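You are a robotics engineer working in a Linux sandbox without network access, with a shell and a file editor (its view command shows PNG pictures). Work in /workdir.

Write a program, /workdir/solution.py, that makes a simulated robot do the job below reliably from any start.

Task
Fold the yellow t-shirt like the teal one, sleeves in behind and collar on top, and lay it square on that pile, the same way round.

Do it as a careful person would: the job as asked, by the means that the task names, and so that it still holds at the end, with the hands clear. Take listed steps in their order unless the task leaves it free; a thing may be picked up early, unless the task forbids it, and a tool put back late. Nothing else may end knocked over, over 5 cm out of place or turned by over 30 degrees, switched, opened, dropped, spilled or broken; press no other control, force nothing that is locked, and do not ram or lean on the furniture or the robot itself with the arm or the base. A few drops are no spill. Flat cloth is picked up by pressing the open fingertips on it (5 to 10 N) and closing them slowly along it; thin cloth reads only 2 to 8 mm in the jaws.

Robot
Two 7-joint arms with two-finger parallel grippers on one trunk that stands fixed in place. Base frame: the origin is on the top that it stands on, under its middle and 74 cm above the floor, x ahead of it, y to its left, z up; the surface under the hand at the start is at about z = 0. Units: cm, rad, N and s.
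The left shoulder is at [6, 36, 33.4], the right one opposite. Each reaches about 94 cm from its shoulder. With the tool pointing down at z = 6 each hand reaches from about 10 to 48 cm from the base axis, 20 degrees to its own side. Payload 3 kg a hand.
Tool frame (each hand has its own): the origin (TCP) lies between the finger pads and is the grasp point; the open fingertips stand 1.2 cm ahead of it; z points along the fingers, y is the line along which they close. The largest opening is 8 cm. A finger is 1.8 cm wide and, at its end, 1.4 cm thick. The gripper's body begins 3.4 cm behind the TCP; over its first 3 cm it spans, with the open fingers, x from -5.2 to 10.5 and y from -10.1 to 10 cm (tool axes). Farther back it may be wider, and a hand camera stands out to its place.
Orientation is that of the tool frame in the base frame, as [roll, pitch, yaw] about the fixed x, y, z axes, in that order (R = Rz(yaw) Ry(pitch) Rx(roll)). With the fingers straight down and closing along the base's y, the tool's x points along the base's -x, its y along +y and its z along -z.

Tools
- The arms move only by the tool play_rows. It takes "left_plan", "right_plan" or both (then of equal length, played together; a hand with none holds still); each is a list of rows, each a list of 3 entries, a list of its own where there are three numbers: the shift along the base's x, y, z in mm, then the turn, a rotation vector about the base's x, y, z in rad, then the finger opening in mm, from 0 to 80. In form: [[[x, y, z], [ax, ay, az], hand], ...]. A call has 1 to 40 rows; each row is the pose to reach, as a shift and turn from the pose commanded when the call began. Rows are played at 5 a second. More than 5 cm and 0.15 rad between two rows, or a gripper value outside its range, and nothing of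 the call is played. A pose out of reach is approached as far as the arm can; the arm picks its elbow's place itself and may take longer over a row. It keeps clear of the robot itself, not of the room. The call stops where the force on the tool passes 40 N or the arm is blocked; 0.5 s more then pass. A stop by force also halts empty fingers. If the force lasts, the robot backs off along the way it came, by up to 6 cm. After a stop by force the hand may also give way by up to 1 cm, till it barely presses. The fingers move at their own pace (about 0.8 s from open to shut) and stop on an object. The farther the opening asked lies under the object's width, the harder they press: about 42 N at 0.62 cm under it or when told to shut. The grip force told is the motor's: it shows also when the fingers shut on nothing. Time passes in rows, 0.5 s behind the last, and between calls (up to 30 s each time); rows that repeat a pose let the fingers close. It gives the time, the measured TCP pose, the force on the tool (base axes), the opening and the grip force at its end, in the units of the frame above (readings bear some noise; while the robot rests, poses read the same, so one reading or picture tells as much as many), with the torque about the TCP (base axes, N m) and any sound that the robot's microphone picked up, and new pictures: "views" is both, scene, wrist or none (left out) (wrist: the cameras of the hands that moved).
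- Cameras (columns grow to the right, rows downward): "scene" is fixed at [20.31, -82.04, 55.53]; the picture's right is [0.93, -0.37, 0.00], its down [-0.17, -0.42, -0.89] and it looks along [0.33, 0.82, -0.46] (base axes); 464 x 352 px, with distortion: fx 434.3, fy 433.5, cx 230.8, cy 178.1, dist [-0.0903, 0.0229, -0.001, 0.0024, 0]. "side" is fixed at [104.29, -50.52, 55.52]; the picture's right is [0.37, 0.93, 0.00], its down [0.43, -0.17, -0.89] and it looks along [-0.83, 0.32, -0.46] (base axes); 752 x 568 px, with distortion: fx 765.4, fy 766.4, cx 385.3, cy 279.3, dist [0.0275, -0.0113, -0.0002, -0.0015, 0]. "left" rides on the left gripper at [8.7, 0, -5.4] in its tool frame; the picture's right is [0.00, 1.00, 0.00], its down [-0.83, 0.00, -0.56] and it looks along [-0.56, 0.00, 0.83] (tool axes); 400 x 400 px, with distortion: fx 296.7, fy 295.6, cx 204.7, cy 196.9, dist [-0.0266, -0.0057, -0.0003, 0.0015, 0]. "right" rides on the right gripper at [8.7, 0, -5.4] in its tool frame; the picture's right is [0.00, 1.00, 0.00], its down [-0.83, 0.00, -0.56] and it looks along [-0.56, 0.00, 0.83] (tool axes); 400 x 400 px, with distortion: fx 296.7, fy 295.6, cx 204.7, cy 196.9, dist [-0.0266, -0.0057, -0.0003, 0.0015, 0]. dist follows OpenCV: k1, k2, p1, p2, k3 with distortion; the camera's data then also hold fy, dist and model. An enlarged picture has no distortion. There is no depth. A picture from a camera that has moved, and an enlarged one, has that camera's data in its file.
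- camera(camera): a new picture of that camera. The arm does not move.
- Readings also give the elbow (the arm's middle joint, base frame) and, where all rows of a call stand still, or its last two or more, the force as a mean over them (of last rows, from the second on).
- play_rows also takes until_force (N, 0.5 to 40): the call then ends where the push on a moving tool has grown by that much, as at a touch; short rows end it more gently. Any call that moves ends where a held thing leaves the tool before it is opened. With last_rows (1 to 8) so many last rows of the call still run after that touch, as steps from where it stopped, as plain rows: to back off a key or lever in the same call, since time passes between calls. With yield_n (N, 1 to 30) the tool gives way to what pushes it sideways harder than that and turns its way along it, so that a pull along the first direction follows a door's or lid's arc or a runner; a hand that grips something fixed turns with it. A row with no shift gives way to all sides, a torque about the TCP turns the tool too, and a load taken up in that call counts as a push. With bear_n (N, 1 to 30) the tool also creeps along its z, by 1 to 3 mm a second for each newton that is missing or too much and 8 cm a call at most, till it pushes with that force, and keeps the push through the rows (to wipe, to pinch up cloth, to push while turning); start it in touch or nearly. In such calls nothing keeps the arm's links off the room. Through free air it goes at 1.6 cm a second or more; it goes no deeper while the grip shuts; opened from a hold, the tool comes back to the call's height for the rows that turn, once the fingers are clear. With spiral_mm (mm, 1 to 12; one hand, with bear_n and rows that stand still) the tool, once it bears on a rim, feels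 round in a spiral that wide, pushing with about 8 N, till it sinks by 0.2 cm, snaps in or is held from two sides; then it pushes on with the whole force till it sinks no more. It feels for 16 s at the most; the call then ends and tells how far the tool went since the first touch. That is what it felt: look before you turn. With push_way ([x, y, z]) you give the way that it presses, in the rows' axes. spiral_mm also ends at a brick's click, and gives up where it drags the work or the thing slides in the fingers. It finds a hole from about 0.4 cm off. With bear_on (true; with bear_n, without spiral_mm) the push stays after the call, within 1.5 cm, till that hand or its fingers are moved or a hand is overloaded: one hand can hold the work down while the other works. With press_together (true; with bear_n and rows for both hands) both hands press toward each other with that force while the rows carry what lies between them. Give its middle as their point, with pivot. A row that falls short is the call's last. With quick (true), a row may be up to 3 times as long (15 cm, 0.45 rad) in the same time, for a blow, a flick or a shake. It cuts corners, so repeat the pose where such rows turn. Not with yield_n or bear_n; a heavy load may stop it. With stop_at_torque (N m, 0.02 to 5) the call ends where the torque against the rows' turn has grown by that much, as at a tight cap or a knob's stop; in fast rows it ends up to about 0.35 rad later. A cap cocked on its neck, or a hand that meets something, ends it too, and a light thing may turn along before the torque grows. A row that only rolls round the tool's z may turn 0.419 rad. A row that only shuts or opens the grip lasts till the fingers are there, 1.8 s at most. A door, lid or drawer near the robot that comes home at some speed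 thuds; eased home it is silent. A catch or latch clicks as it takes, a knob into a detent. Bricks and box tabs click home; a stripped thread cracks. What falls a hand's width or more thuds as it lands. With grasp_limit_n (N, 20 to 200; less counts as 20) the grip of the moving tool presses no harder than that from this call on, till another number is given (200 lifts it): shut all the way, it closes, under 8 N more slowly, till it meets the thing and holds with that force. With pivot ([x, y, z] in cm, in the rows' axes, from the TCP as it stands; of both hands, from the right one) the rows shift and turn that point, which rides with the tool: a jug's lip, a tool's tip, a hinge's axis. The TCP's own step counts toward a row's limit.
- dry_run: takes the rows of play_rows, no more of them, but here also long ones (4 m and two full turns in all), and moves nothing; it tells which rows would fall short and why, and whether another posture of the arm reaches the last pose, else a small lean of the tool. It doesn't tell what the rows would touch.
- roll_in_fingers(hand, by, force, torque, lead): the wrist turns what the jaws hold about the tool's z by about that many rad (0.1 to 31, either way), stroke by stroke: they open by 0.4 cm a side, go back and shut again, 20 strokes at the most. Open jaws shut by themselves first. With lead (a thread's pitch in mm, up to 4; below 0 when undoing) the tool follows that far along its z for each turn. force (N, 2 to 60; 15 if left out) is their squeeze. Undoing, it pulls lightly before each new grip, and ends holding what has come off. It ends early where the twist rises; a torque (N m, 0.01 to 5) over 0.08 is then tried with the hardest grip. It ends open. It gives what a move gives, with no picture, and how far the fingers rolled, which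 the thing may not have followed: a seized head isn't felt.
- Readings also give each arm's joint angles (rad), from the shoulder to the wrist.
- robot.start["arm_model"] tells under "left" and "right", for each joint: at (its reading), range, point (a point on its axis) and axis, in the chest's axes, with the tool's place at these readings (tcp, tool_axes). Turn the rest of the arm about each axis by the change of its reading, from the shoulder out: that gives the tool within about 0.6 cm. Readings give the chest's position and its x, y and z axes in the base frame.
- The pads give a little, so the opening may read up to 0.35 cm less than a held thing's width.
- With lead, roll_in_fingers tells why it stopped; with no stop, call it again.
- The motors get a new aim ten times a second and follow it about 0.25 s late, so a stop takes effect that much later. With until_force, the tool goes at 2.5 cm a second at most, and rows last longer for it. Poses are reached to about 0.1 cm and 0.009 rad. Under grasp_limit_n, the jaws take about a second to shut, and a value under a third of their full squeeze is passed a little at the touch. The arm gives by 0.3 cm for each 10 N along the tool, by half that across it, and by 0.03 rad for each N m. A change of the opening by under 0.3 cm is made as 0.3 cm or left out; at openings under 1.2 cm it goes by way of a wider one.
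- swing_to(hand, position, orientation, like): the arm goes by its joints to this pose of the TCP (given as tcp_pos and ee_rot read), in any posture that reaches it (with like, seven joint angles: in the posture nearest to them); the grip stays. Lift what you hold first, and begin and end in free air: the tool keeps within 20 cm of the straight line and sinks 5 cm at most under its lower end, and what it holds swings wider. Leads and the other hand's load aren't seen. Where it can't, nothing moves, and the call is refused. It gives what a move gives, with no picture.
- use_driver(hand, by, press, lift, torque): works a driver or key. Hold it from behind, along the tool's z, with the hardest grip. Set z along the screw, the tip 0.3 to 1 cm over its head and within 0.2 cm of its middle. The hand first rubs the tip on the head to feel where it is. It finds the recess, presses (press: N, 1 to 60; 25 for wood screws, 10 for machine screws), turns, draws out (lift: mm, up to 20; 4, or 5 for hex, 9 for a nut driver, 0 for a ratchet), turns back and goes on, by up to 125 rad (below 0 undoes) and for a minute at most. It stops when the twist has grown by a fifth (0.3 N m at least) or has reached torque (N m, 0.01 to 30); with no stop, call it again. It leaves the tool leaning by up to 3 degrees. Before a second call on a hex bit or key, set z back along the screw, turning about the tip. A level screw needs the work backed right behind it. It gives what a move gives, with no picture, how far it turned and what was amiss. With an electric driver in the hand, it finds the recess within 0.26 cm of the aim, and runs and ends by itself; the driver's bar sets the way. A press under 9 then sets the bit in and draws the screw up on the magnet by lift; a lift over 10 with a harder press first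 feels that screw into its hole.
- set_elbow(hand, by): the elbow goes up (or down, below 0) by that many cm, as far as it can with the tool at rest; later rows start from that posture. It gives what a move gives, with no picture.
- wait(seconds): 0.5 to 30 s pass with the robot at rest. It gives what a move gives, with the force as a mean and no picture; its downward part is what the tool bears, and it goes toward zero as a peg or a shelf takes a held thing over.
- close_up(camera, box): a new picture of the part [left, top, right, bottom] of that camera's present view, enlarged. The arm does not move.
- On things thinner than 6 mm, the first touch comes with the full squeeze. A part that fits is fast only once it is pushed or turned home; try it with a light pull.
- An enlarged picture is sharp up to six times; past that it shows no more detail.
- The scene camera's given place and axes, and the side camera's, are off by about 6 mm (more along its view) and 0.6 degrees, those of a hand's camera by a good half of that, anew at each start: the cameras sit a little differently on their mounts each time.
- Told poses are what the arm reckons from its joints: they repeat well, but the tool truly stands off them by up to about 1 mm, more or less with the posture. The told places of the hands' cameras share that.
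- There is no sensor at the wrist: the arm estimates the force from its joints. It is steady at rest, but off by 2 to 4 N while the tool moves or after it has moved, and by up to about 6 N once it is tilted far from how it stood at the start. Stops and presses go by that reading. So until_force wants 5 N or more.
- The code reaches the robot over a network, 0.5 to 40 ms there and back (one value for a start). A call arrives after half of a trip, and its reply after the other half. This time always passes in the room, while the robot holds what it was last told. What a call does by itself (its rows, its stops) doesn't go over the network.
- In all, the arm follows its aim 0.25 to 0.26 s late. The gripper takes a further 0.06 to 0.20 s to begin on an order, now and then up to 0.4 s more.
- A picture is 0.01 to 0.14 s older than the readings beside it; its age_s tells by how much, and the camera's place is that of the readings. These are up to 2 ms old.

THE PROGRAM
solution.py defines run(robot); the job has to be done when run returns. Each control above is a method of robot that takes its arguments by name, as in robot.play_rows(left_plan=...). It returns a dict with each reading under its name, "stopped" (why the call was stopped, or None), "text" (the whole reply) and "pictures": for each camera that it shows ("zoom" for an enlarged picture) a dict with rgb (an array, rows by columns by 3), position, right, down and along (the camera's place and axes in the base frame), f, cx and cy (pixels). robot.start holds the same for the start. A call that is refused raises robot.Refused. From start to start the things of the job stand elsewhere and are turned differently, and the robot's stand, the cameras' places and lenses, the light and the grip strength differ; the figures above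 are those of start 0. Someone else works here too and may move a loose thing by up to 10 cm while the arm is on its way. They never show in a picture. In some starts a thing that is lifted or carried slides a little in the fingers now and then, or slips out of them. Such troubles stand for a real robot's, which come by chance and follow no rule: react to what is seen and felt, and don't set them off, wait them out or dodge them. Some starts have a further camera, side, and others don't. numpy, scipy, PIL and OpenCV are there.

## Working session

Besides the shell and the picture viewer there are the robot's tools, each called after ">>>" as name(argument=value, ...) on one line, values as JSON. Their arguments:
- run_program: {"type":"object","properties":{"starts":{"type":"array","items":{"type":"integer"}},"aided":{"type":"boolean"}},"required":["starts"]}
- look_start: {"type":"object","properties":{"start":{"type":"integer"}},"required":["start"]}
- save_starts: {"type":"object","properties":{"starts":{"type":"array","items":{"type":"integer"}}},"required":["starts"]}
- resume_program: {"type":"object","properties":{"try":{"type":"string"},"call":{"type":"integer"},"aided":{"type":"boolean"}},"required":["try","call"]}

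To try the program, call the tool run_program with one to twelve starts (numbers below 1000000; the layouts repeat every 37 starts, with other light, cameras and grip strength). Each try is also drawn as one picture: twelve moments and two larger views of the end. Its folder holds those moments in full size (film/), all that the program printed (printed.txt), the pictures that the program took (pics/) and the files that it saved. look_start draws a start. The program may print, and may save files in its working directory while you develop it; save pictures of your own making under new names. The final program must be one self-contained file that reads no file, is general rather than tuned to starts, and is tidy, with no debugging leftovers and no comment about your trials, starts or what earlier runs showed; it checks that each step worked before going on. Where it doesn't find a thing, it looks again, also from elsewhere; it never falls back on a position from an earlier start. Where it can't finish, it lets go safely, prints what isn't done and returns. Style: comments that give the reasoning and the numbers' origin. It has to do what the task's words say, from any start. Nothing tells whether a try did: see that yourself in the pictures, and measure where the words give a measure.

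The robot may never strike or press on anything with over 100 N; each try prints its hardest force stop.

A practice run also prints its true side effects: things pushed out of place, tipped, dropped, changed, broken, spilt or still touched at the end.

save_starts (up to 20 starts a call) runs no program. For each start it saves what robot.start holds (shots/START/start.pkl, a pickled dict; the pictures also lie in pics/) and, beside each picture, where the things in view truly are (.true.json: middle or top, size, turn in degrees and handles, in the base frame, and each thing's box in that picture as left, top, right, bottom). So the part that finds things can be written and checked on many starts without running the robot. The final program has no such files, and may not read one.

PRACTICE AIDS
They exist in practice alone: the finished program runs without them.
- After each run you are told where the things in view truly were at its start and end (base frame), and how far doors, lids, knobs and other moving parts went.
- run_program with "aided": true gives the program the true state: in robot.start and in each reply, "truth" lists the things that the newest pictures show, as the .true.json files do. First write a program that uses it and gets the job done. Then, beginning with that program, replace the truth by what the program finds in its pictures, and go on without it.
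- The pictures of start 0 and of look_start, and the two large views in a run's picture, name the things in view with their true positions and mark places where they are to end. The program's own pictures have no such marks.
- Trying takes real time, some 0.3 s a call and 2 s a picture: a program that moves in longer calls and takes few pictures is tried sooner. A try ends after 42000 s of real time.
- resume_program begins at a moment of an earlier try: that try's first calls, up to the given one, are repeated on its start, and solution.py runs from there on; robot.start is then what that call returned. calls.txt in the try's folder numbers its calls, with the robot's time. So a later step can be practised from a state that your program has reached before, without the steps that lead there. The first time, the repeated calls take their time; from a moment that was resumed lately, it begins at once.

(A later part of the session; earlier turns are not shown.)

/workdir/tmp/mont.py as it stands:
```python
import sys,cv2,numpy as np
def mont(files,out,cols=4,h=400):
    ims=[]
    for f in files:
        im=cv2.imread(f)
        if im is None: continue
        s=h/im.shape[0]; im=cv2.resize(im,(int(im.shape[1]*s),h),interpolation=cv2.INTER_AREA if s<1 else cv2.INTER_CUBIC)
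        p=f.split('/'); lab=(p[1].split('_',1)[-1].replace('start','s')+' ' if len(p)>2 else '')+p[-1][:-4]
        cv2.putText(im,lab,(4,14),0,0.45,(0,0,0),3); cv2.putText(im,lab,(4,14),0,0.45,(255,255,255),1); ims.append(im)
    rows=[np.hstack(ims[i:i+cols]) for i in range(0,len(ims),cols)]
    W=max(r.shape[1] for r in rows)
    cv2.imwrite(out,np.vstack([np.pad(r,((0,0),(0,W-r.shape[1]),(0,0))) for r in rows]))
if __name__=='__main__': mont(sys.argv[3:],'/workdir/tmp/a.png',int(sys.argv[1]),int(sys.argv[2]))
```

```bash
cd /workdir; cat dev/g_job.py dev/x11.py
```

```text
class Job(Worker):
    def __init__(self, robot):
        super().__init__(robot)
        self.stage, self.centre, self.heading, self.berth = 'open', None, 0.0, None
        self.home = self.waiting = None
        self.known_sites, self.lays, self.tried = {}, [], collections.Counter()
        self.shakes = self.landings = 0

    def sites(self, kind, hand):
        if (kind, hand) not in self.known_sites:
            if kind == 'side':
                lays = side_lays(hand, self.room)
            elif kind in ('shoulders', 'hem'):
                lays = end_lays(hand, kind, {(h, site.frame.sign): site for h in HANDS for site in self.sites('side', h)[::-1]})
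            else:
                lays = dict(cone=cone_lays, wide=wide_lays)[kind](hand)
            self.known_sites[kind, hand] = find_sites(self.room, lays, dict(cone=10, side=50).get(kind, 20))
            LOG('sites', kind, hand, [round(float(s.total), 1) for s in self.known_sites[kind, hand][:3]])
        return self.known_sites[kind, hand]

    def survey(self):
        for x, y, z in ((33, 24, 72), (24, 36, 70), (42, 24, 64)):
            self.swing({h: camera_pose(np.array([x, y * SIDE[h], z]), [x + 7, y * SIDE[h]]) for h in HANDS})
            pics = [self.arms.picture(h) for h in HANDS]
            LOG.truth(LOG.last, 'SURVEY')
            if not self.room:
                flaw, pile = min((find_pile([pic], (35, 28 * SIDE[h])) for h, pic in zip(HANDS, pics)), key=lambda f: f[0])
                if flaw > 0.6:
                    continue
                self.room, self.home, self.waiting = Room(*find_table(pics), pile), pile, pile
                LOG('room', flaw, self.room.edges, pile.origin, round(np.degrees(pile.angle)))
            shape = max((Shape(pics, (35, y), self.cloth_height) for y in (-20, 25)), key=lambda s: s.area)
            if shape.area > 100:
                self.centre = shape.points.mean(0)
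                return shape
        raise Lost('the yellow shirt was not found' if self.room else 'the pile was not found')

    def make_room(self, shape):
        rated = []
        for room in waiting_rooms(self.room):
            if room is self.room or shape.inside(way_of(self.home, room.pile)).max() < 0:
                room.docks = find_docks(room, self.home)
                cost = min([site.total for h in HANDS for site in find_sites(room, side_lays(h, room), 12)] + [99])
                LOG('waiting', self.home.local(room.pile.origin), cost)
                rated.append((cost + 0.4 * (room is not self.room), room))
                if cost < 2.5:
                    break
        room = min(rated, key=lambda r: r[0])[1]
        self.room.docks, self.waiting = room.docks, room.pile
        self.move_bare_pile(self.waiting)

    def cloth_height(self, xy):
        return self.room.height(xy) + dict(strip=1.0, packet=1.7, landed=1.5, home=1.5).get(self.stage, 0.5)

    def see_shirt(self):
        for _ in range(2):
            pics = (self.watch_pile if self.stage == 'home' else self.look)(self.centre)
            LOG.truth(LOG.last, 'LOOK ' + self.stage)
            if self.stage not in ('landed', 'home'):
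                known = self.room.pile
                if self.see_pile(pics, known) and length(self.room.pile.origin - known.origin) > 3:
                    self.known_sites = {}
            shape = Shape(pics, self.centre, self.cloth_height)
            if shape.area < 100:
                return self.survey()
            before, self.centre = self.centre, shape.points.mean(0)
            if length(self.centre - before) < 15:
                break
        LOG('area', round(shape.area), 'print', shape.printed)
        return shape

    def inset(self, usual):
        return usual + 0.4 * min(self.empty_pinches, 3)

    def carry_plan(self, grips, tracks, cost, note, **options):
        tracks = carried(grips, tracks)
        cost += 0.3 * worry(self.room.off_robot(swept({h: track[1:5] for h, track in tracks.items()})).min())
        cost += 0.003 * length(tracks['left'][4] - tracks['left'][1])
        return Plan(self.room, facing(tracks), [h for h in HANDS if h not in self.holding], cost, note, **options)

    def lay_plans(self, options):
        options = [(grips, tracks, site, cost, note) for grips, tracks, site, cost, note in options
                   if direction(grips['left'] - grips['right'])[1] > -0.75 and min(self.room.footing(grips[h][:2]) for h in HANDS if h not in self.holding) > 0.7]
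        options.sort(key=lambda o: o[2].total + o[3] + min(reach_cost(o[0]) / 2, 5))
        return [self.carry_plan(grips, {h: self.room.over_pile(site.frame(track)) for h, track in tracks.items()}, site.cost + cost, (site, note), twist_cost=0.4)
                for grips, tracks, site, cost, note in options[:30]]

    def shake_out(self, shape, spot, heading, by_hem=False):
        plans = []
        for holder in self.holding or HANDS:
            sleeve_hand = OTHER[holder] if by_hem else holder
            later = min([site.total for site in self.sites('wide', sleeve_hand)] + [20])
            for site in self.sites('cone', holder)[:6]:
                high, low = site.frame(site.lay.tracks[holder][:2])
                middle = [middle_yaw(holder, xy) for xy in (spot, high)]
                h0, h1 = middle + wrap(np.array([heading, site.frame.angle + np.pi]) - middle)
                track = [(*spot, h0), (*(spot + 0.15 * (high - spot))[:2], max(24, spot[2]), h0), (*(spot + high)[:2] / 2, 50, (h0 + h1) / 2),
                         (*high[:2], 55, h1), (*low, h1)]
                plans.append(Plan(self.room, {holder: track}, {holder} - self.holding, site.cost + 0.5 * later, (site.frame, sleeve_hand),
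                                  (0,) if self.holding else TWISTS[:5] + (np.pi,)))
        stops, (frame, sleeve_hand) = self.take(shape, plans, 28, 0.2)
        self.stage, self.centre = 'open', frame([0, 15])
        self.shakes, self.lays, self.landings, self.tried = self.shakes + 1, [], 0, collections.Counter()
        self.move(*stops)

        holder, = self.holding
        held = self.arms.now(holder)[:3]
        shape = Shape(self.watch(OTHER[holder], frame([0, 6]), 40), frame([0, 6]), self.cloth_height)
        LOG.truth(LOG.last, 'WATCH cone')
        points = shape.grid.xy[shape.depth > self.inset(1.0)]
        points = points[(length(points - frame([0, 4])) < 20) & (self.room.footing(points) > 1)]
        if not len(points):
            raise Setback('the trailing tip is out of reach')
        grips = {holder: held, OTHER[holder]: self.room.spot(points[length(points - held[:2]).argmax()])}
        stops, (site, _) = self.take(shape, self.lay_plans((grips, site.lay.tracks, site, 0, None) for site in self.sites('wide', sleeve_hand)))
        LOG('WIDE', site.frame.origin, round(np.degrees(site.frame.angle)), site.frame.sign, 'sleeve hand', sleeve_hand, 'laycost', site.lay.cost)
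        self.centre = site.frame([0, -15])
        self.carry_and_lay(stops, feel=2.0)

    def shoulder_grip(self, shape, top, x):
        return self.room.spot(top([x, np.clip(shape.extent(top, 1, [x], 1)[0], -5.5, -1) - self.inset(1.3)]))

    def side_options(self, grips, points, top, up, cost):
        for hand in HANDS:
            for site in self.sites('side', hand):
                flips = site.frame.sign != top.sign
                further = 1 if up != flips else 0 if flips else 2
                yield pair(hand, *grips), pair(hand, *side_tracks(site.lay.drag, points)), site, cost + 1.5 * further, not further

    def lay_on_side(self, shape, tops, corners):
        options, hems = [], []
        for flaw, collar, hem in find_flat_sides(shape, corners):
            grips = self.shoulder_grip(shape, collar, GRIP_LINE), self.room.spot(hem([GRIP_LINE, -43 + self.inset(1.3)]))
            LOG('  side', collar.sign, 'chord', length(grips[0] - grips[1]), 'inside', shape.inside(grips[0][:2]), 'up', face_up(shape, collar))
            if shape.inside(grips[0][:2]) > 0.8:
                points = SHOULDER, SHOULDER - [0, length(grips[0] - grips[1]) + STRETCH]
                options += self.side_options(grips, points, collar, face_up(shape, collar), 2 * flaw)
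                hems.append(grips[1][:2])
        stops, (site, last) = self.take(shape, self.lay_plans(options), least=lambda xy: 0.32 * (length(hems - xy).min() < 3), further=0.7)
        self.berth, self.centre, self.stage = site.frame, site.frame([-3, -20]), 'side' if last else 'open'
        self.lays.append('side')
        LOG('SIDE berth', site.frame([0, -21.5]), round(np.degrees(site.frame.angle)), site.frame.sign, 'drag', site.lay.drag, 'last', last)
        self.carry_and_lay(stops)

    def end_options(self, kind, grips, up):
        half = (length((grips[0] - grips[1])[:2]) + STRETCH) / 2
        for hand, flips in itertools.product(HANDS, (False, True)):
            for site in self.sites(kind, hand):
                yield pair(hand, *grips[::-1 if flips else 1]), pair(hand, *end_tracks(kind, half, site.lay.drag)), site, 1.5 * (up == flips), flips

    def lay_by_end(self, shape, kind, options):
        stops, (site, flips) = self.take(shape, self.lay_plans(options if self.lays[-1:] != [kind] else []))
        self.centre = site.frame([0, -21])
        self.lays.append(kind)
        LOG('END LAY', kind, self.centre, round(np.degrees(site.frame.angle)), 'drag', site.lay.drag, 'flips', flips)
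        self.carry_and_lay(stops)

    def lay_by_hem(self, shape, tops, corners):
        options = []
        for a, b in itertools.permutations(corners, 2):
            frame = Frame(b.apex, bearing(a.apex - b.apex) + np.pi / 2)
            if abs(length(a.apex - b.apex) - 32.6) < 2 and all(frame.axes[1] @ sum(c.edges) > 0.7 and abs(c.edges @ frame.axes[0]).max() > 0.95 for c in (a, b)):
                options += self.end_options('hem', [self.room.spot(c.apex + self.inset(1.3) * sum(c.edges)) for c in (a, b)], shape.printed > 15)
        self.lay_by_end(shape, 'hem', options)

    def lay_by_shoulders(self, shape, tops, corners):
        options = []
        for _, top in tops[:1]:
            top = Frame(top.origin, top.angle)
            xs = np.arange(SHOULDER_X, 7, -0.5)
            seam = np.interp(xs, *HALF_OUTLINE[:8].T)
            flat = [xs[(shape.inside(top(np.c_[way * (xs + 1), seam - 1.8])) > 0.3) & (shape.extent(top, 1, way * xs, 1) < seam + 2.5)] * way for way in (1, -1)]
            LOG('  shoulders', [x[:1] for x in flat], 'up', face_up(shape, top))
            if all(len(x) for x in flat):
                options += self.end_options('shoulders', [self.shoulder_grip(shape, top, x[0]) for x in flat], face_up(shape, top))
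        self.lay_by_end(shape, 'shoulders', options)

    def open_out(self, shape):
        tops = find_tops(shape)
        corners = [c for c in shape.corners() if c.flaw < 0.8 and shape.area > 550 and all(length(c.apex - top(CUFF)) > 11 for _, top in tops)]
        LOG('tops', [(round(f, 2), t.sign) for f, t in tops], 'corners', [(round(float(c.flaw), 2), c.apex.round(1).tolist()) for c in shape.corners()[:4]])
        for lay in (self.lay_on_side, self.lay_by_hem, self.lay_by_shoulders) if len(self.lays) < 6 else ():
            attempt = lay.__name__, len(self.lays)
            if self.tried[attempt] < 3:
                self.tried[attempt] += 1
                try:
                    return lay(shape, tops, corners)
                except NoWay as why:
                    LOG('NoWay', lay.__name__, why)
        lobes = shape.lobes()
        if not self.shakes:
            lobes = sorted((lobe for lobe in lobes[1:] if lobe[0] > 0.8 * lobes[1][0]), key=lambda lobe: length(lobe[1] - lobes[0][1])) + lobes
        grips = [(top(CUFF), bearing(top([0, -25]) - top(CUFF)), False) for flaw, top in tops if flaw < 0.37]
        grips += [(c.apex + self.inset(1.3) * sum(c.edges), bearing(sum(c.edges)), True) for c in corners]
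        grips += [(spot + self.inset(0) * unit(heading), heading, False) for _, spot, heading in lobes]
        grips = [grip for grip in grips if self.room.footing(grip[0]) > 1.2]
        skip = self.tried['shake'] // 2 % max(len(grips), 1)
        self.tried['shake'] += 1
        for spot, heading, by_hem in (grips[skip:] + grips[:skip])[:4]:
            try:
                LOG('CONE', spot, 'by hem', by_hem)
                return self.shake_out(shape, self.room.spot(spot), heading, by_hem)
            except NoWay:
                if self.holding:
                    raise
        raise Setback('no part of the shirt is in reach')

    def fold(self, shape, tracks, opening, thickness, least, speed):
        stops, _ = self.take(shape, [Plan(self.room, facing(pair(hand, *tracks)), twist_cost=0.3) for hand in HANDS], opening, thickness, lambda xy: least)
        self.move(*at_speed(stops, speed))
        self.release(HANDS)

    def fold_far_side(self, shape):
        far = [top for flaw, top in find_tops(shape) if top.sign != self.berth.sign and flaw < 0.45]
        if not far or face_up(shape, far[0]):
            return False
        flaw, frame = fit(shape, FLAT_SIDE, far[0])
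        near = -shape.extent(frame, 0, np.arange(-39, -5, 3), -1)
        bottom = shape.extent(frame, 1, np.arange(-6, 14, 3), -1)
        cuff = shape.tip(far[0](CUFF), frame.axes[0] + 0.25 * frame.axes[1], 3.5, self.room, self.inset(0.9))
        hem = shape.tip(frame(HEM_CORNER), frame.axes[0] - frame.axes[1], 6, self.room, self.inset(1.0))
        side = shape.extent(frame, 0, np.arange(-39, -20, 3), 1)
        worst = max(abs(near - FOLD).max(), abs(bottom + 43.3).max(), abs(side - 16.5).max())
        LOG('half-laid flaw', flaw, 'worst', worst, 'near', near.round(1), 'bottom', bottom.round(1), 'far', side.round(1))
        if cuff is None or hem is None or worst > 1.5 + 0.3 * (self.lays.count('side') - 1):
            return False
        tracks = []
        for spot, edge, end_z in ((cuff, near[-4:].mean(), 3.5), (hem, near[:4].mean(), 3.0)):
            (x, y), z = frame.local(spot), self.room.spot(spot)[2]
            fold = FOLD + 0.7 + 0.6 * (FOLD - edge)
            tracks.append(frame(arc((x, y), (2 * fold - x - 0.5 * (z - 1.5), y), z, end_z)))
        self.fold(shape, tracks, 28, 0, 0.14, 14)
        self.stage, self.centre, self.heading = 'strip', frame([0, -21]), frame.angle
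        return True

    def fold_in_half(self, shape):
        frame = squared(shape, self.heading)
        frame = Frame(frame([0, shape.extent(frame, 1, [0], 1)[0] + 1.3]), frame.angle)
        flaw, collar = fit(shape, COLLAR, frame)
        edges = np.array([way * shape.extent(frame, 0, np.arange(-40, -5, 3), way) for way in (1, -1)])
        bottom = shape.extent(frame, 1, (1, -1) * (edges[:, 0] - 1.8), -1)
        LOG('strip collar', flaw, frame.local(collar.origin), wrap(collar.angle - frame.angle), 'edges', edges.round(1), 'bottom', bottom)
        if flaw > 0.4 or abs(frame.local(collar.origin)[0]) > 2 or abs(edges - FOLD).max() > 2.5 or abs(bottom + 43).max() > 4:
            return False
        tracks = []
        for way, edge, y in zip((1, -1), edges[:, 0], bottom + self.inset(1.1)):
            track = arc((way * (edge - self.inset(0.8)), y), (way * (edges[:, 0].mean() - 0.8), -50.3 - y), 1.5, 4.2)
            tracks.append(frame(track + np.outer([0, 1, 1, 1, 0.6], [way * SPREAD, 0, 0])))
        self.fold(shape, tracks, 36, 0.15, 0.34, 16)
        self.stage, self.centre = 'packet', frame([0, -11])
        return True

    def measure_packet(self, shape):
        frame = squared(shape, self.heading)
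        local = frame.local(shape.outline)
        size = np.ptp(local, axis=0)
        frame = Frame(frame([0, local[:, 1].min() + size[1] / 2]), frame.angle)
        ys = np.linspace(2.5 - size[1] / 2, size[1] / 2 - 4.5, 7)
        LOG('packet size', size, 'right', shape.extent(frame, 0, ys, 1).round(1), 'left', shape.extent(frame, 0, ys, -1).round(1),
            'fold', shape.extent(frame, 1, np.arange(-7.5, 8, 2.5), -1).round(1), 'top', shape.extent(frame, 1, np.arange(-7.5, 8, 2.5), 1).round(1))
        return frame, size

    def land(self, shape, frame, size, flips):
        y = shape.extent(frame, 1, [-6.5, 6.5], -1).mean() + self.inset(1.3)
        ways = np.array([1, -1] if flips else [-1, 1])
        xs = np.array([shape.extent(frame, 0, [y + 1], way)[0] - way * self.inset(1.0) for way in ways])
        grips = pair(corner_hand(self.room), *(self.room.spot(frame([x, y])) for x in xs))
        tracks = landing(self.room, (xs + ways * SPREAD / 2) * ways * [-1, 1], y, size[1] / 2 - y)
        stops, _ = self.take(shape, [self.carry_plan(grips, tracks, 0, None, twist_cost=0.5)], 38, 0.5, lambda xy: 0.4)
        LOG('TRANSFER flips', flips)
        self.stage, self.centre, self.heading = 'landed', self.room.pile.origin, self.room.pile.angle
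        self.landings += 1
        self.carry_and_lay(stops, speeds=(17, 14, 10))

    def transfer(self, shape):
        frame, size = self.measure_packet(shape)
        if abs(size - 2 * PILE_HALF).max() > 3.5:
            return False
        dock = self.room.docks[docking_costs(self.room, shape.outline).argmin()][1]
        if not self.tried['docking'] and length(self.room.pile.origin - dock.origin) > 3.5:
            self.tried['docking'] += 1
            self.move_bare_pile(dock)
        else:
            self.land(shape, frame, size, flips=True)
        return True

    def misplacement(self, shape):
        frame, size = self.measure_packet(shape)
        both = Shape(shape.pics, frame.origin, PILE_TOP + 0.5, lambda rgb: is_teal(rgb) | is_shirt(rgb))
        pile = Frame(frame.origin, self.room.pile.angle)
        own, whole = (np.percentile(pile.local(s.outline), (2, 98), axis=0) for s in (shape, both))
        pile = Frame(pile(whole.sum(0) - own.mean(0)), pile.angle)
        off = abs(np.percentile(pile.local(shape.outline), (1, 99), axis=0) - [-PILE_HALF, PILE_HALF]).max()
        ys = np.linspace(2.5 - size[1] / 2, size[1] / 2 - 3, 9)
        sides = np.array([way * shape.extent(frame, 0, ys, way) for way in (1, -1)])
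        jut = (sides.max(1) - np.median(sides, 1)).max()
        LOG('LANDED pile shift', self.room.pile.local(pile.origin), 'offset', pile.local(frame.origin), 'turn', np.degrees(wrap(frame.angle - pile.angle)), 'off', off, 'jut', jut)
        self.room.pile = pile
        return frame, size, max(off / 2.5, jut / 1.5, abs(size - 2 * PILE_HALF).max() / 2.5)

    def check_landing(self, shape):
        frame, size, fault = self.misplacement(shape)
        if fault > 3 or not face_up(shape, Frame(frame([0, size[1] / 2]), frame.angle)):
            return False
        if fault < 0.85 + 0.05 * self.landings:
            self.stage = 'home'
            return self.bring_home(shape)
        if self.landings >= 3:
            return False
        self.land(shape, frame, size, flips=False)
        return True

    def bring_home(self, shape):
        if self.tried['push']:
            self.fault = self.misplacement(shape)[2]
        if length(self.room.pile.origin - self.home.origin) < 2.5:
            self.stage = 'done'
        else:
            self.tried['push'] += 1
            self.push_pile(self.home, loaded=True)
            self.centre = self.room.pile.origin
        return True

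    def recover(self):
        self.holding = {h for h in self.holding if self.arms.width(h) > 0.08}
        high = [h for h in self.holding if self.arms.now(h)[2] > 16]
        keeper = max(high, key=lambda h: self.room.free(self.arms.now(h)[:2]), default=None)
        self.release([h for h in HANDS if h != keeper and (self.arms.grip[h] < 50 or self.arms.now(h)[2] < 12)])
        if keeper:
            now = self.arms.now(keeper)
            self.shake_out(None, now[:3], now[3])

    def step(self, shape):
        steps = dict(side=self.fold_far_side, strip=self.fold_in_half, packet=self.transfer, landed=self.check_landing, home=self.bring_home)
        if self.stage != 'open':
            self.tried[self.stage, len(self.lays)] += 1
            if self.tried[self.stage, len(self.lays)] < 7 and steps[self.stage](shape):
                return
        if self.stage == 'home' or self.arms.reading['time_s'] > TIME['open']:
            raise Lost('out of tries')
        self.stage = 'open'
        if length(self.room.pile.origin - self.waiting.origin) > 9 and self.tried['clearing'] < 2:
            self.tried['clearing'] += 1
            return self.push_pile(self.waiting, loaded=True)
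        self.open_out(shape)

    def run(self):
        shape, setbacks = self.survey(), 0
        while self.stage != 'done' and self.arms.reading['time_s'] < TIME.get(self.stage, 999) and setbacks < 12:
            try:
                if shape is None:
                    self.recover()
                elif not self.room.docks:
                    self.make_room(shape)
                    if self.waiting is self.home:
                        continue
                else:
                    self.step(shape)
                shape = self.stage == 'done' or self.see_shirt()
            except Setback as why:
                LOG('SETBACK', why)
                setbacks, shape = setbacks + 1, None
        LOG('END', self.stage)
        self.release(list(self.holding))


def run(robot):
    global STRETCH, SHOULDER_X, SPREAD, TIME, PRESS, DRAW_SPEED, LAND_DRAG
    k = STARTS.index(START) if START in STARTS else START
    STRETCH = 0.7
    SHOULDER_X = 11
    SPREAD = 0.6
    PRESS = 0.5
    DRAW_SPEED = 8
    TIME = dict(open=260, side=300, strip=330, packet=380, landed=430, home=480)
    try:
        Job(robot).run()
    except Exception:
        import traceback
        LOG('FAILED', traceback.format_exc()[-900:])


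STARTS = [3, 4, 12, 0, 9, 11, 21, 30, 15, 1, 5, 8]
```

```bash
cd /workdir; cat dev/x13.py; ls runs | grep 024; for s in 46 49; do echo == $s; grep -v -E '^m[0-9]|^     \||TEAL|PICS|TRUTH|   dry|   clash|still|flat\?|^sites|plan cost|swing refused|no place to take|SAMPLE' runs/024_start$s/log.txt | cut -c1-200; done
```

```text
class Done(Exception):
    pass


def experiment(job, shape, frame, xs):
    a, room = job.arms, job.room
    rng = np.random.default_rng(START)
    combos = list(itertools.product(('one', 'steps', 'plain'), (28, 42), (4, 8, 13)))
    combos = [combos[i] for i in rng.permutation(len(combos))]
    spots = []
    for k, x in enumerate(xs):
        inset = (1.3, 2.6)[(k + START) % 2]
        spots.append((x, shape.extent(frame, 1, [x], -1)[0] + inset, f'hem{inset}'))
    spots += [(x - 2.7, 9, 'body') for x in xs[:0:-1]] + [(x, 16, 'body') for x in xs] + [(x - 2.7, 22, 'body') for x in xs[:0:-1]]
    spots = [s for s in spots if room.free(frame(s[:2])) > 2.5 and shape.inside(frame(s[:2])) > 0.9]
    best = None
    for h, turn in itertools.product(HANDS, (0, np.pi)):
        ps = np.array([pose(frame(s[:2]), 1.62, frame.angle + turn) for s in spots])
        mid = middle_yaw(h, ps).mean()
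        ps[:, 3] = mid + wrap(ps[:, 3] - mid)
        cost = room.arm_cost(h, ps)[1]
        score = (cost < 0.7) @ [2 if s[2] != 'body' else 1 for s in spots] - 0.1 * cost.clip(max=1).mean()
        if best is None or score > best[0]:
            best = score, h, ps[cost < 0.7], [s for s, c in zip(spots, cost) if c < 0.7]
    _, h, ps, spots = best
    LOG('EXPERIMENT', h, len(spots))
    job.swing({OTHER[h]: PARKED[OTHER[h]][1]})
    a.swing(h, changed(ps[0], z=20))
    for p, s, (mode, opening, force) in zip(ps, spots, combos):
        if time.time() - LOG.t0 > CAP:
            break
        low, shut = changed(p, grip=opening), changed(p, grip=0)
        if not a.move({h: changed(low, z=4)}, {h: low, 'speed': 6}):
            continue
        t0 = a.reading['time_s']
        press = dict(bear_n=force, push_way=[0, 0, -1])
        if mode == 'one':
            a.move({h: low}, {h: low}, {h: shut}, {h: shut}, **press)
        elif mode == 'steps':
            a.move({h: low}, {h: low}, *({h: changed(p, grip=g)} for g in np.arange(opening - 4, 11, -4)), {h: shut}, **press)
        else:
            a.move({h: low}, {h: low}, **press)
            LOG('   pressed', a.reading['time_s'] - t0, a.reading[h + '_force'], a.now(h)[2])
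            a.move({h: changed(a.now(h), grip=0)})
        w, f, dt, stopped = a.width(h), a.reading[h + '_force'][2], a.reading['time_s'] - t0, a.reading['stopped']
        w2 = None
        if s[2] != 'body':
            a.move({h: changed(shut, z=5)}, views='both')
            w2 = a.width(h)
            a.move({h: changed(shut, z=2.4)}, {h: changed(low, z=2.4)}, {h: changed(low, z=4.2)})
        else:
            a.move({h: changed(a.now(h), grip=opening)}, {h: changed(low, z=4.2)})
        LOG('SAMPLE', s[2], round(s[0], 1), mode, opening, force, 'w', w, w2, 'F', f, 'dt', dt, bool(stopped), sorted(f[:3] for f in os.listdir('pics'))[-1])
    a.move({h: changed(a.now(h), z=20, grip=80)})
    job.experimented = True
    raise Setback('experiment done')


class Test(Job):
    def see_shirt(self):
        shape = Job.see_shirt(self)
        if time.time() - LOG.t0 > CAP - dict(open=1500, side=600, strip=300, packet=0).get(self.stage, -600):
            raise Done
        return shape

    def open_out(self, shape):
        if not hasattr(self, 'experimented') and (self.home.origin[1] < 0 or START == 21) and time.time() - LOG.t0 < 100 * 60:
            corners = [c for c in shape.corners() if c.flaw < 0.8 and shape.area > 550]
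            for a, b in itertools.permutations(corners, 2):
                frame = Frame((a.apex + b.apex) / 2, bearing(a.apex - b.apex) + np.pi / 2)
                if abs(length(a.apex - b.apex) - 32.6) < 2 and all(frame.axes[1] @ sum(c.edges) > 0.7 and abs(c.edges @ frame.axes[0]).max() > 0.95 for c in (a, b)):
                    experiment(self, shape, frame, [-11, -5.5, 0, 5.5, 11])
            for _, collar, hem in find_flat_sides(shape, corners):
                experiment(self, shape, Frame(hem([0, -43]), hem.angle, hem.sign), [11, 5.5, 0, -5.5])
        return Job.open_out(self, shape)


def run(robot):
    global STRETCH, SHOULDER_X, SPREAD, TIME, CAP
    STRETCH, SHOULDER_X, SPREAD, CAP = 0.7, 11, 0.6, 145 * 60
    TIME = dict(open=999)
    try:
        Test(robot).run()
    except Done:
        LOG('END done')
    except Exception:
        import traceback
        LOG('FAILED', traceback.format_exc()[-900:])
024_start37
024_start38
024_start40
024_start42
024_start44
024_start45
024_start46
024_start48
024_start49
024_start52
024_start63
024_start67
== 46
room 0.13 [39.0, 35.0, 30.0, 78.0] [32.46, -50.93] 45
docks [(1.3, [-0.0, 13.0]), (1.4, [-0.0, 17.0]), (1.4, [0.0, 21.0]), (1.6, [-0.0, 9.0])]
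waiting [0.0, 0.0] 1.19
tops [] corners [(1.28, [36.5, -18.4]), (1.37, [56.2, -30.6]), (1.45, [32.8, -28.4]), (1.62, [52.3, -14.1])]
CONE [54.25, -29.25] by hem False
SETBACK a pinch caught nothing
WIDE [31.3, -25.99] 230 -1 sleeve hand right laycost 0.0
stretch lacking 0.1
   pile 0.43 ([-0.7, 1.1], np.float64(0.2))
area 702 print 29.38
tops [(0.53, -1)] corners [(0.71, [23.3, 0.8]), (1.15, [10.8, -9.5]), (1.43, [45.7, -41.9])]
  shoulders [array([11.]), array([], dtype=float64)] up True
CONE [45.69, -40.75] by hem False
WIDE [31.3, -25.99] 230 -1 sleeve hand right laycost 0.0
stretch lacking 0.0
   pile 0.39 ([-0.0, -0.1], np.float64(-0.0))
area 633 print 15.62
tops [(0.28, -1)] corners [(0.63, [27.8, -0.1]), (1.95, [48.9, -41.6]), (2.12, [13.3, -10.8])]
  shoulders [array([], dtype=float64), array([-11.])] up True
CONE [27.44, -1.51] by hem False
WIDE [29.56, -24.14] 230 1 sleeve hand left laycost 0.0
stretch lacking 0.02
   pile 0.37 ([-0.1, -0.1], np.float64(-0.2))
area 979 print 0.0
tops [] corners [(0.21, [39.4, 5.4]), (0.57, [61.3, -17.3]), (1.12, [46.6, -39.7]), (2.09, [11.9, -9.5])]
END LAY hem [31.88, -8.68] 340 drag 11 flips True
   pile 0.36 ([-0.5, 0.0], np.float64(-1.0))
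area 1342 print 40.12
tops [(0.26, 1)] corners [(0.29, [14.3, 14.3]), (0.34, [4.4, -15.8]), (0.79, [32.8, -34.7]), (1.61, [46.5, 5.7])]
  side -1.0 chord 35.61 inside 0.66 up True
  side 1.0 chord 36.99 inside 1.05 up True
REPINCH ['right'] [0.26]
REPINCH ['right'] [0.2]
SETBACK stopped in row 1 (right hand): the force on the tool passed its limit at 40 N (the readings are from after the stop); the commanded pose is now the measured one
   pile 0.38 ([-0.2, 0.1], np.float64(-0.6))
area 1328 print 38.94
tops [(0.36, 1)] corners [(0.24, [13.4, 12.8]), (0.36, [4.1, -16.1]), (1.0, [33.0, -35.3]), (1.78, [46.0, 5.5])]
  side -1.0 chord 36.05 inside 0.68 up True
  side 1.0 chord 36.49 inside 1.28 up True
REPINCH ['right'] [0.19]
REPINCH ['right'] [0.22]
SETBACK stopped in row 3 (right hand): the force on the tool passed its limit at 40 N (the readings are from after the stop); the commanded pose is now the measured one
   pile 0.37 ([0.0, -0.0], np.float64(0.4))
area 1330 print 39.12
END done
== 49
room 0.24 [35.0, 17.0, 34.0, 83.0] [28.2, -55.0] 45
docks [(1.3, [0.0, 21.0]), (1.4, [0.0, 17.0]), (2.0, [-0.0, 13.0]), (14.9, [-0.0, 9.0])]
waiting [0.0, 0.0] 2.03
tops [] corners [(0.87, [60.8, -28.6]), (1.24, [36.9, -29.7]), (1.3, [45.7, -23.9]), (1.3, [56.1, -44.0])]
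CONE [55.25, -41.75] by hem False
WIDE [29.3, -27.99] 230 -1 sleeve hand right laycost 0.0
stretch lacking -0.01
   pile inf None
area 520 print 12.31
tops [] corners [(0.33, [39.5, -10.0]), (1.53, [9.8, -12.9]), (2.54, [46.6, -41.5])]
CONE [46.44, -42.0] by hem False
WIDE [29.3, -27.99] 230 -1 sleeve hand right laycost 0.0
stretch lacking 0.01
   pile inf None
area 541 print 14.25
tops [] corners [(0.4, [41.4, -10.8]), (1.68, [10.0, -12.7]), (2.53, [46.3, -42.4])]
CONE [46.44, -42.75] by hem False
WIDE [29.3, -27.99] 230 -1 sleeve hand right laycost 0.0
stretch lacking -0.01
   pile inf None
area 595 print 0.0
tops [] corners [(0.38, [41.7, -11.0]), (1.0, [8.9, -11.4]), (2.65, [45.7, -43.3])]
CONE [40.51, -12.2] by hem True
WIDE [29.3, -27.99] 230 -1 sleeve hand right laycost 0.0
stretch lacking 0.03
   pile inf None
area 881 print 0.0
tops [(0.15, -1)] corners [(0.82, [41.4, -0.4]), (1.28, [48.1, -46.9]), (1.97, [11.0, -13.2])]
  shoulders [array([10.5]), array([-11.])] up False
END LAY shoulders [30.27, -11.0] 150 drag 7 flips True
   pile inf None
area 1257 print 39.69
tops [] corners [(0.56, [39.9, -35.6]), (0.77, [56.4, -9.6]), (0.8, [7.3, -14.4])]
  side 1.0 chord 39.42 inside 1.02 up True
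REPINCH ['right'] [0.2]
SIDE berth [30.0, -16.0] 150 -1 drag 14 last True
   pile inf None
area 1033 print 0.0
half-laid flaw 0.36 worst 5.52 near [7.9, 7.8, 7.5, 7.2, 7.0, 6.7, 6.4, 6.0, 5.5, 4.9, 3.8, 3.6] bottom [-44.1, -43.6, -43.3, -43.4, -43.5, -43.3, -43.2] far [17.0, 17.1, 16.8, 16.5, 15.8, 15.9, 16.3]
tops [(0.34, 1)] corners [(0.43, [45.9, -39.6]), (0.44, [54.5, -15.8]), (0.68, [29.3, 4.4]), (0.78, [7.7, -18.1])]
  shoulders [array([11.]), array([], dtype=float64)] up False
CONE [28.58, 2.21] by hem False
WIDE [27.56, -28.14] 230 1 sleeve hand left laycost 0.0
stretch lacking 0.07
   pile inf None
area 959 print 3.12
END done
```

```bash
cd /workdir; ls runs/024_start67/pics | head -20; cat runs/024_start67/log.txt | cut -c1-200 | head -20; python tmp/mont.py 3 400 runs/024_start67/pics/000_scene.png runs/024_start67/pics/001_left.png runs/024_start67/pics/002_right.png runs/024_start67/pics/000_left.png runs/024_start67/pics/000_right.png
```

```text
000_left.json
000_left.png
000_right.json
000_right.png
000_scene.json
000_scene.png
000_side.json
000_side.png
004_left.json
004_left.png
005_right.json
005_right.png
008_left.json
008_left.png
009_right.json
009_right.png
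013_left.json
013_left.png
014_right.json
014_right.png
m1 t=2.3 real=7 rows=swing l:[38.0, 24.1, 63.1, -0.0, -0.5, -0.0] F[1.9, -1.3, -0.5] w8.0 e1 q[0.4,-0.2,-0.1,1.5,0.2,2.3,0.4]  
m2 t=5.3 real=16 rows=swing r:[38.1, -24.0, 63.2, -0.0, -0.5, 0.0] F[0.8, 0.1, -1.2] w8.0 e0 q[0.3,-0.2,-0.1,1.5,0.2,2.3,0.4]  
SURVEY PICS 005
SURVEY TRUTH [[35.6, -33.3, 0.2], [44.8, -34.3, 0.2], [48.5, -32.6, 0.1], [30.5, -29.0, 0.1]] neck [45.7, -20.0, 0.2] open 0.21 top 7.3 corners [[49.3, -34.2, 1.1], [49.0, -19.6, 0.7], [30.9, -23.9, 3
m3 t=7.7 real=27 rows=swing l:[29.2, 35.9, 61.1, -0.0, -0.5, 0.0] F[2.8, -0.1, -1.2] w8.0 e0 q[0.0,-0.5,0.0,1.8,-0.0,2.3,0.0]  
m4 t=9.0 real=33 rows=swing r:[29.1, -36.0, 61.1, -0.0, -0.5, 0.0] F[1.1, 0.2, 0.9] w8.0 e0 q[0.0,-0.5,-0.0,1.8,0.0,2.3,0.0]  
SURVEY PICS 009
SURVEY TRUTH [[35.6, -33.3, 0.2], [44.8, -34.3, 0.2], [48.5, -32.6, 0.1], [30.5, -29.0, 0.1]] neck [45.7, -20.0, 0.2] open 0.21 top 7.3 corners [[49.3, -34.2, 1.1], [49.0, -19.6, 0.7], [30.9, -23.9, 3
m5 t=11.7 real=46 rows=swing l:[47.2, 24.0, 55.2, 0.0, -0.5, -0.0] F[1.1, 0.3, -0.6] w8.0 e0 q[0.3,-0.0,-0.1,1.5,0.1,2.1,0.3]  
m6 t=14.0 real=53 rows=swing r:[47.2, -24.0, 55.2, -0.0, -0.5, 0.0] F[0.4, -0.5, 2.0] w8.0 e0 q[0.3,-0.0,-0.1,1.5,0.1,2.1,0.3]  
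SURVEY PICS 014
SURVEY TRUTH [[35.6, -33.3, 0.2], [44.8, -34.3, 0.2], [48.5, -32.6, 0.1], [30.5, -29.0, 0.1]] neck [45.7, -20.0, 0.2] open 0.21 top 7.3 corners [[49.3, -34.2, 1.1], [49.0, -19.6, 0.7], [30.9, -23.9, 3
FAILED Traceback (most recent call last):
  File "solution.py", line 1521, in run
    Test(robot).run()
    ~~~~~~~~~~~~~~~^^
  File "solution.py", line 1420, in run
    shape, setbacks = self.survey(), 0
                      ~~~~~~~~~~~^^
  File "solution.py", line 1108, in survey[ WARN:0@0.049] global loadsave.cpp:275 findDecoder imread_('runs/024_start67/pics/001_left.png'): can't open/read file: check file path/integrity
[ WARN:0@0.049] global loadsave.cpp:275 findDecoder imread_('runs/024_start67/pics/002_right.png'): can't open/read file: check file path/integrity
```

```bash
cd /workdir; python tmp/mont.py 3 400 runs/024_start67/pics/000_scene.png runs/024_start67/pics/004_left.png runs/024_start67/pics/005_right.png runs/024_start67/pics/000_side.png runs/024_start67/pics/009_right.png runs/024_start67/pics/014_right.png; ls shots | wc -l; ls shots | tr '\n' ' '; cat tmp/util.py tmp/base.py
```

```text
40
0 1 10 11 12 13 14 15 16 17 18 19 2 20 21 22 23 24 25 26 27 28 29 3 30 31 32 33 34 35 36 37 38 39 4 5 6 7 8 9 import pickle, json, numpy as np, cv2
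def project(cam,P):
    P=np.asarray(P,float)
    d=P-np.asarray(cam['position'])
    z=d@np.asarray(cam['along']); x=d@np.asarray(cam['right'])/z; y=d@np.asarray(cam['down'])/z
    k=cam.get('dist')
    r2=x*x+y*y
    if k is not None:
        s=1+k[0]*r2+k[1]*r2*r2+k[4]*r2**3
        x,y=x*s+2*k[2]*x*y+k[3]*(r2+2*x*x), y*s+k[2]*(r2+2*y*y)+2*k[3]*x*y
    u=cam['f']*x+cam['cx']; v=cam.get('fy',cam['f'])*y+cam['cy']
    bad=(z<=1)|(r2>1.5)
    return np.where(bad,-1e4,u),np.where(bad,-1e4,v)
def top(cam,x0=-60,x1=100,y0=-90,y1=90,res=0.25,z=0):
    xs=np.arange(x1,x0,-res); ys=np.arange(y1,y0,-res)
    X,Y=np.meshgrid(xs,ys,indexing='ij')
    u,v=project(cam,np.stack([X,Y,np.full_like(X,z)],-1))
    return cv2.remap(cam['rgb'],u.astype(np.float32),v.astype(np.float32),cv2.INTER_LINEAR)
def loadpic(p):
    c=json.load(open(p[:-4]+'.json')); c['rgb']=cv2.imread(p)[:,:,::-1].copy(); return c
import sys,pickle,numpy as np
sys.path.insert(0,'/workdir/tmp')
src=''.join(open(f'/workdir/dev/{f}.py').read() for f in ('a_core','b_arms','c_plan','d_shirt','e_see','f_moves','g_job'))
class L_:
    def __call__(s,*a): pass
LOG=L_()
exec(src)
LAY=pickle.load(open('/workdir/tmp/layouts.pkl','rb')); LAY[25].update(ways=LAY[26]['ways'],edges=LAY[26]['edges'])
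def room_of(n,by=(0,0)):
    l=LAY[n]; e=l['edges'].copy()
    if n==21: e[2]=5
    elif l['pile'][1]<0: e[1]=120-e[3]
    else: e[2]=120-e[0]
    f=Frame(l['pile'][:2],l['collar'])
    return Room(l['ways'],e,Frame(f(by),f.angle))
```

View /workdir/tmp/a.png

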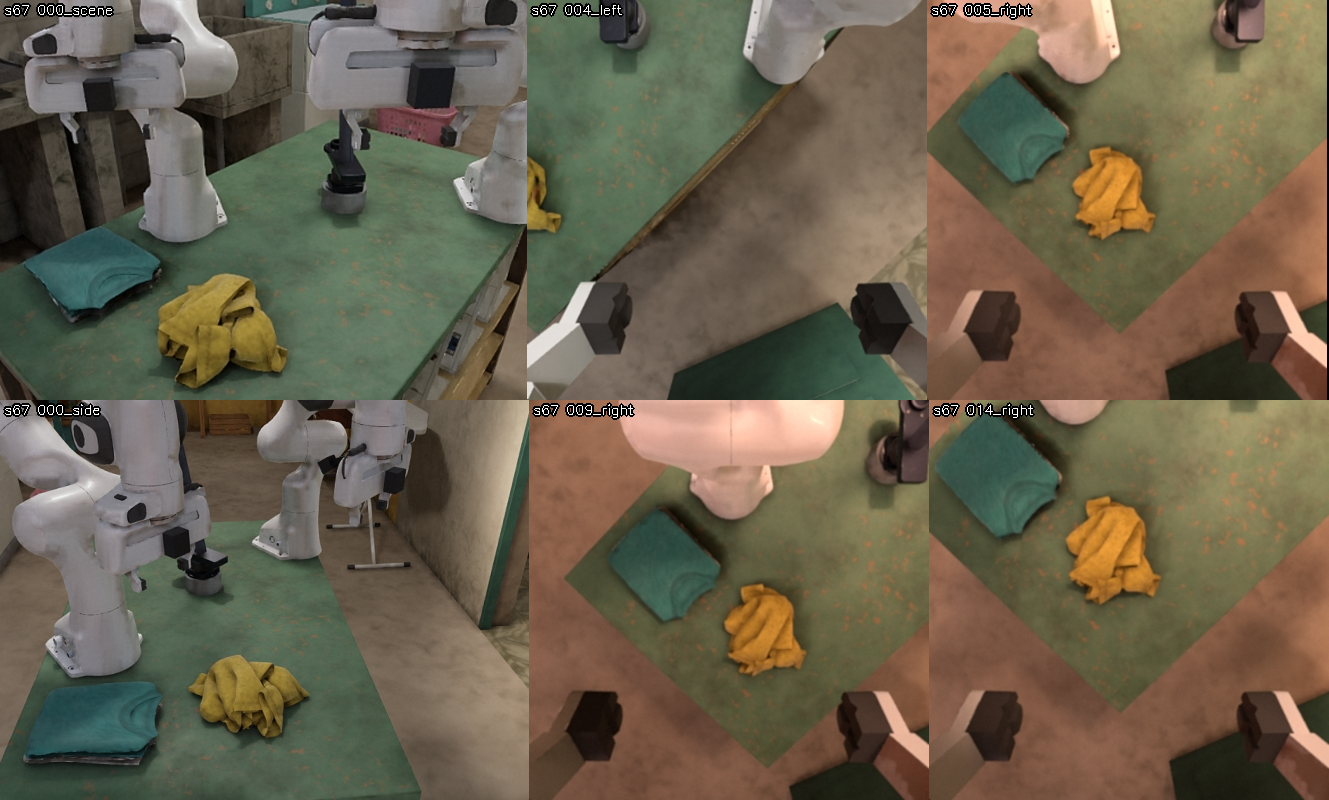

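>>> save_starts(starts=[100,101,102,103,104,105,106,107,108,109,110,111,112,113,114,115,116,117,118,119])

```text
shots/100: start.pkl, pics/000_scene.true.json, pics/000_right.true.json, pics/000_left.true.json, pics/000_side.true.json
shots/101: start.pkl, pics/000_scene.true.json, pics/000_right.true.json, pics/000_left.true.json, pics/000_side.true.json
shots/102: start.pkl, pics/000_scene.true.json, pics/000_right.true.json, pics/000_left.true.json, pics/000_side.true.json
shots/103: start.pkl, pics/000_scene.true.json, pics/000_right.true.json, pics/000_left.true.json, pics/000_side.true.json
shots/104: start.pkl, pics/000_scene.true.json, pics/000_right.true.json, pics/000_left.true.json, pics/000_side.true.json
shots/105: start.pkl, pics/000_scene.true.json, pics/000_right.true.json, pics/000_left.true.json, pics/000_side.true.json
shots/106: start.pkl, pics/000_scene.true.json, pics/000_right.true.json, pics/000_left.true.json, pics/000_side.true.json
shots/107: start.pkl, pics/000_scene.true.json, pics/000_right.true.json, pics/000_left.true.json, pics/000_side.true.json
shots/108: start.pkl, pics/000_scene.true.json, pics/000_right.true.json, pics/000_left.true.json, pics/000_side.true.json
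shots/109: start.pkl, pics/000_scene.true.json, pics/000_right.true.json, pics/000_left.true.json, pics/000_side.true.json
shots/110: start.pkl, pics/000_scene.true.json, pics/000_right.true.json, pics/000_left.true.json, pics/000_side.true.json
shots/111: start.pkl, pics/000_scene.true.json, pics/000_right.true.json, pics/000_left.true.json, pics/000_side.true.json
shots/112: start.pkl, pics/000_scene.true.json, pics/000_right.true.json, pics/000_left.true.json, pics/000_side.true.json
shots/113: start.pkl, pics/000_scene.true.json, pics/000_right.true.json, pics/000_left.true.json, pics/000_side.true.json
shots/114: start.pkl, pics/000_scene.true.json, pics/000_right.true.json, pics/000_left.true.json, pics/000_side.true.json
shots/115: start.pkl, pics/000_scene.true.json, pics/000_right.true.json, pics/000_left.true.json, pics/000_side.true.json
shots/116: start.pkl, pics/000_scene.true.json, pics/000_right.true.json, pics/000_left.true.json, pics/000_side.true.json
shots/117: start.pkl, pics/000_scene.true.json, pics/000_right.true.json, pics/000_left.true.json, pics/000_side.true.json
shots/118: start.pkl, pics/000_scene.true.json, pics/000_right.true.json, pics/000_left.true.json, pics/000_side.true.json
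shots/119: start.pkl, pics/000_scene.true.json, pics/000_right.true.json, pics/000_left.true.json, pics/000_side.true.json
```

>>> save_starts(starts=[120,121,122,123,124,125,126,127,128,129,130,131,133,134,135,136,137,138,139,67])

```text
shots/120: start.pkl, pics/000_scene.true.json, pics/000_right.true.json, pics/000_left.true.json, pics/000_side.true.json
shots/121: start.pkl, pics/000_scene.true.json, pics/000_right.true.json, pics/000_left.true.json, pics/000_side.true.json
shots/122: start.pkl, pics/000_scene.true.json, pics/000_right.true.json, pics/000_left.true.json, pics/000_side.true.json
shots/123: start.pkl, pics/000_scene.true.json, pics/000_right.true.json, pics/000_left.true.json, pics/000_side.true.json
shots/124: start.pkl, pics/000_scene.true.json, pics/000_right.true.json, pics/000_left.true.json, pics/000_side.true.json
shots/125: start.pkl, pics/000_scene.true.json, pics/000_right.true.json, pics/000_left.true.json, pics/000_side.true.json
shots/126: start.pkl, pics/000_scene.true.json, pics/000_right.true.json, pics/000_left.true.json, pics/000_side.true.json
shots/127: start.pkl, pics/000_scene.true.json, pics/000_right.true.json, pics/000_left.true.json, pics/000_side.true.json
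shots/128: start.pkl, pics/000_scene.true.json, pics/000_right.true.json, pics/000_left.true.json, pics/000_side.true.json
shots/129: start.pkl, pics/000_scene.true.json, pics/000_right.true.json, pics/000_left.true.json, pics/000_side.true.json
shots/130: start.pkl, pics/000_scene.true.json, pics/000_right.true.json, pics/000_left.true.json, pics/000_side.true.json
shots/131: start.pkl, pics/000_scene.true.json, pics/000_right.true.json, pics/000_left.true.json, pics/000_side.true.json
shots/133: start.pkl, pics/000_scene.true.json, pics/000_right.true.json, pics/000_left.true.json, pics/000_side.true.json
shots/134: start.pkl, pics/000_scene.true.json, pics/000_right.true.json, pics/000_left.true.json, pics/000_side.true.json
shots/135: start.pkl, pics/000_scene.true.json, pics/000_right.true.json, pics/000_left.true.json, pics/000_side.true.json
shots/136: start.pkl, pics/000_scene.true.json, pics/000_right.true.json, pics/000_left.true.json, pics/000_side.true.json
shots/137: start.pkl, pics/000_scene.true.json, pics/000_right.true.json, pics/000_left.true.json, pics/000_side.true.json
shots/138: start.pkl, pics/000_scene.true.json, pics/000_right.true.json, pics/000_left.true.json, pics/000_side.true.json
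shots/139: start.pkl, pics/000_scene.true.json, pics/000_right.true.json, pics/000_left.true.json, pics/000_side.true.json
shots/67: start.pkl, pics/000_scene.true.json, pics/000_right.true.json, pics/000_left.true.json, pics/000_side.true.json
```

```bash
cd /workdir; cat > tmp/t85.py <<'E'
import sys,glob,cv2,numpy as np
ims=[]
for s in list(range(100,132))+list(range(133,140))+[67]:
    for h in ('left','right'):
        im=cv2.imread(f'shots/{s}/pics/000_{h}.png'); im=cv2.resize(im,(140,140),interpolation=cv2.INTER_AREA)
        cv2.putText(im,f'{s}{h[0]}',(2,12),0,0.4,(255,255,255),1); ims.append(im)
rows=[np.hstack(ims[i:i+10]) for i in range(0,80,10)]
cv2.imwrite('tmp/a.png',np.vstack(rows))
E
python tmp/t85.py
```

```text
(no output)
```

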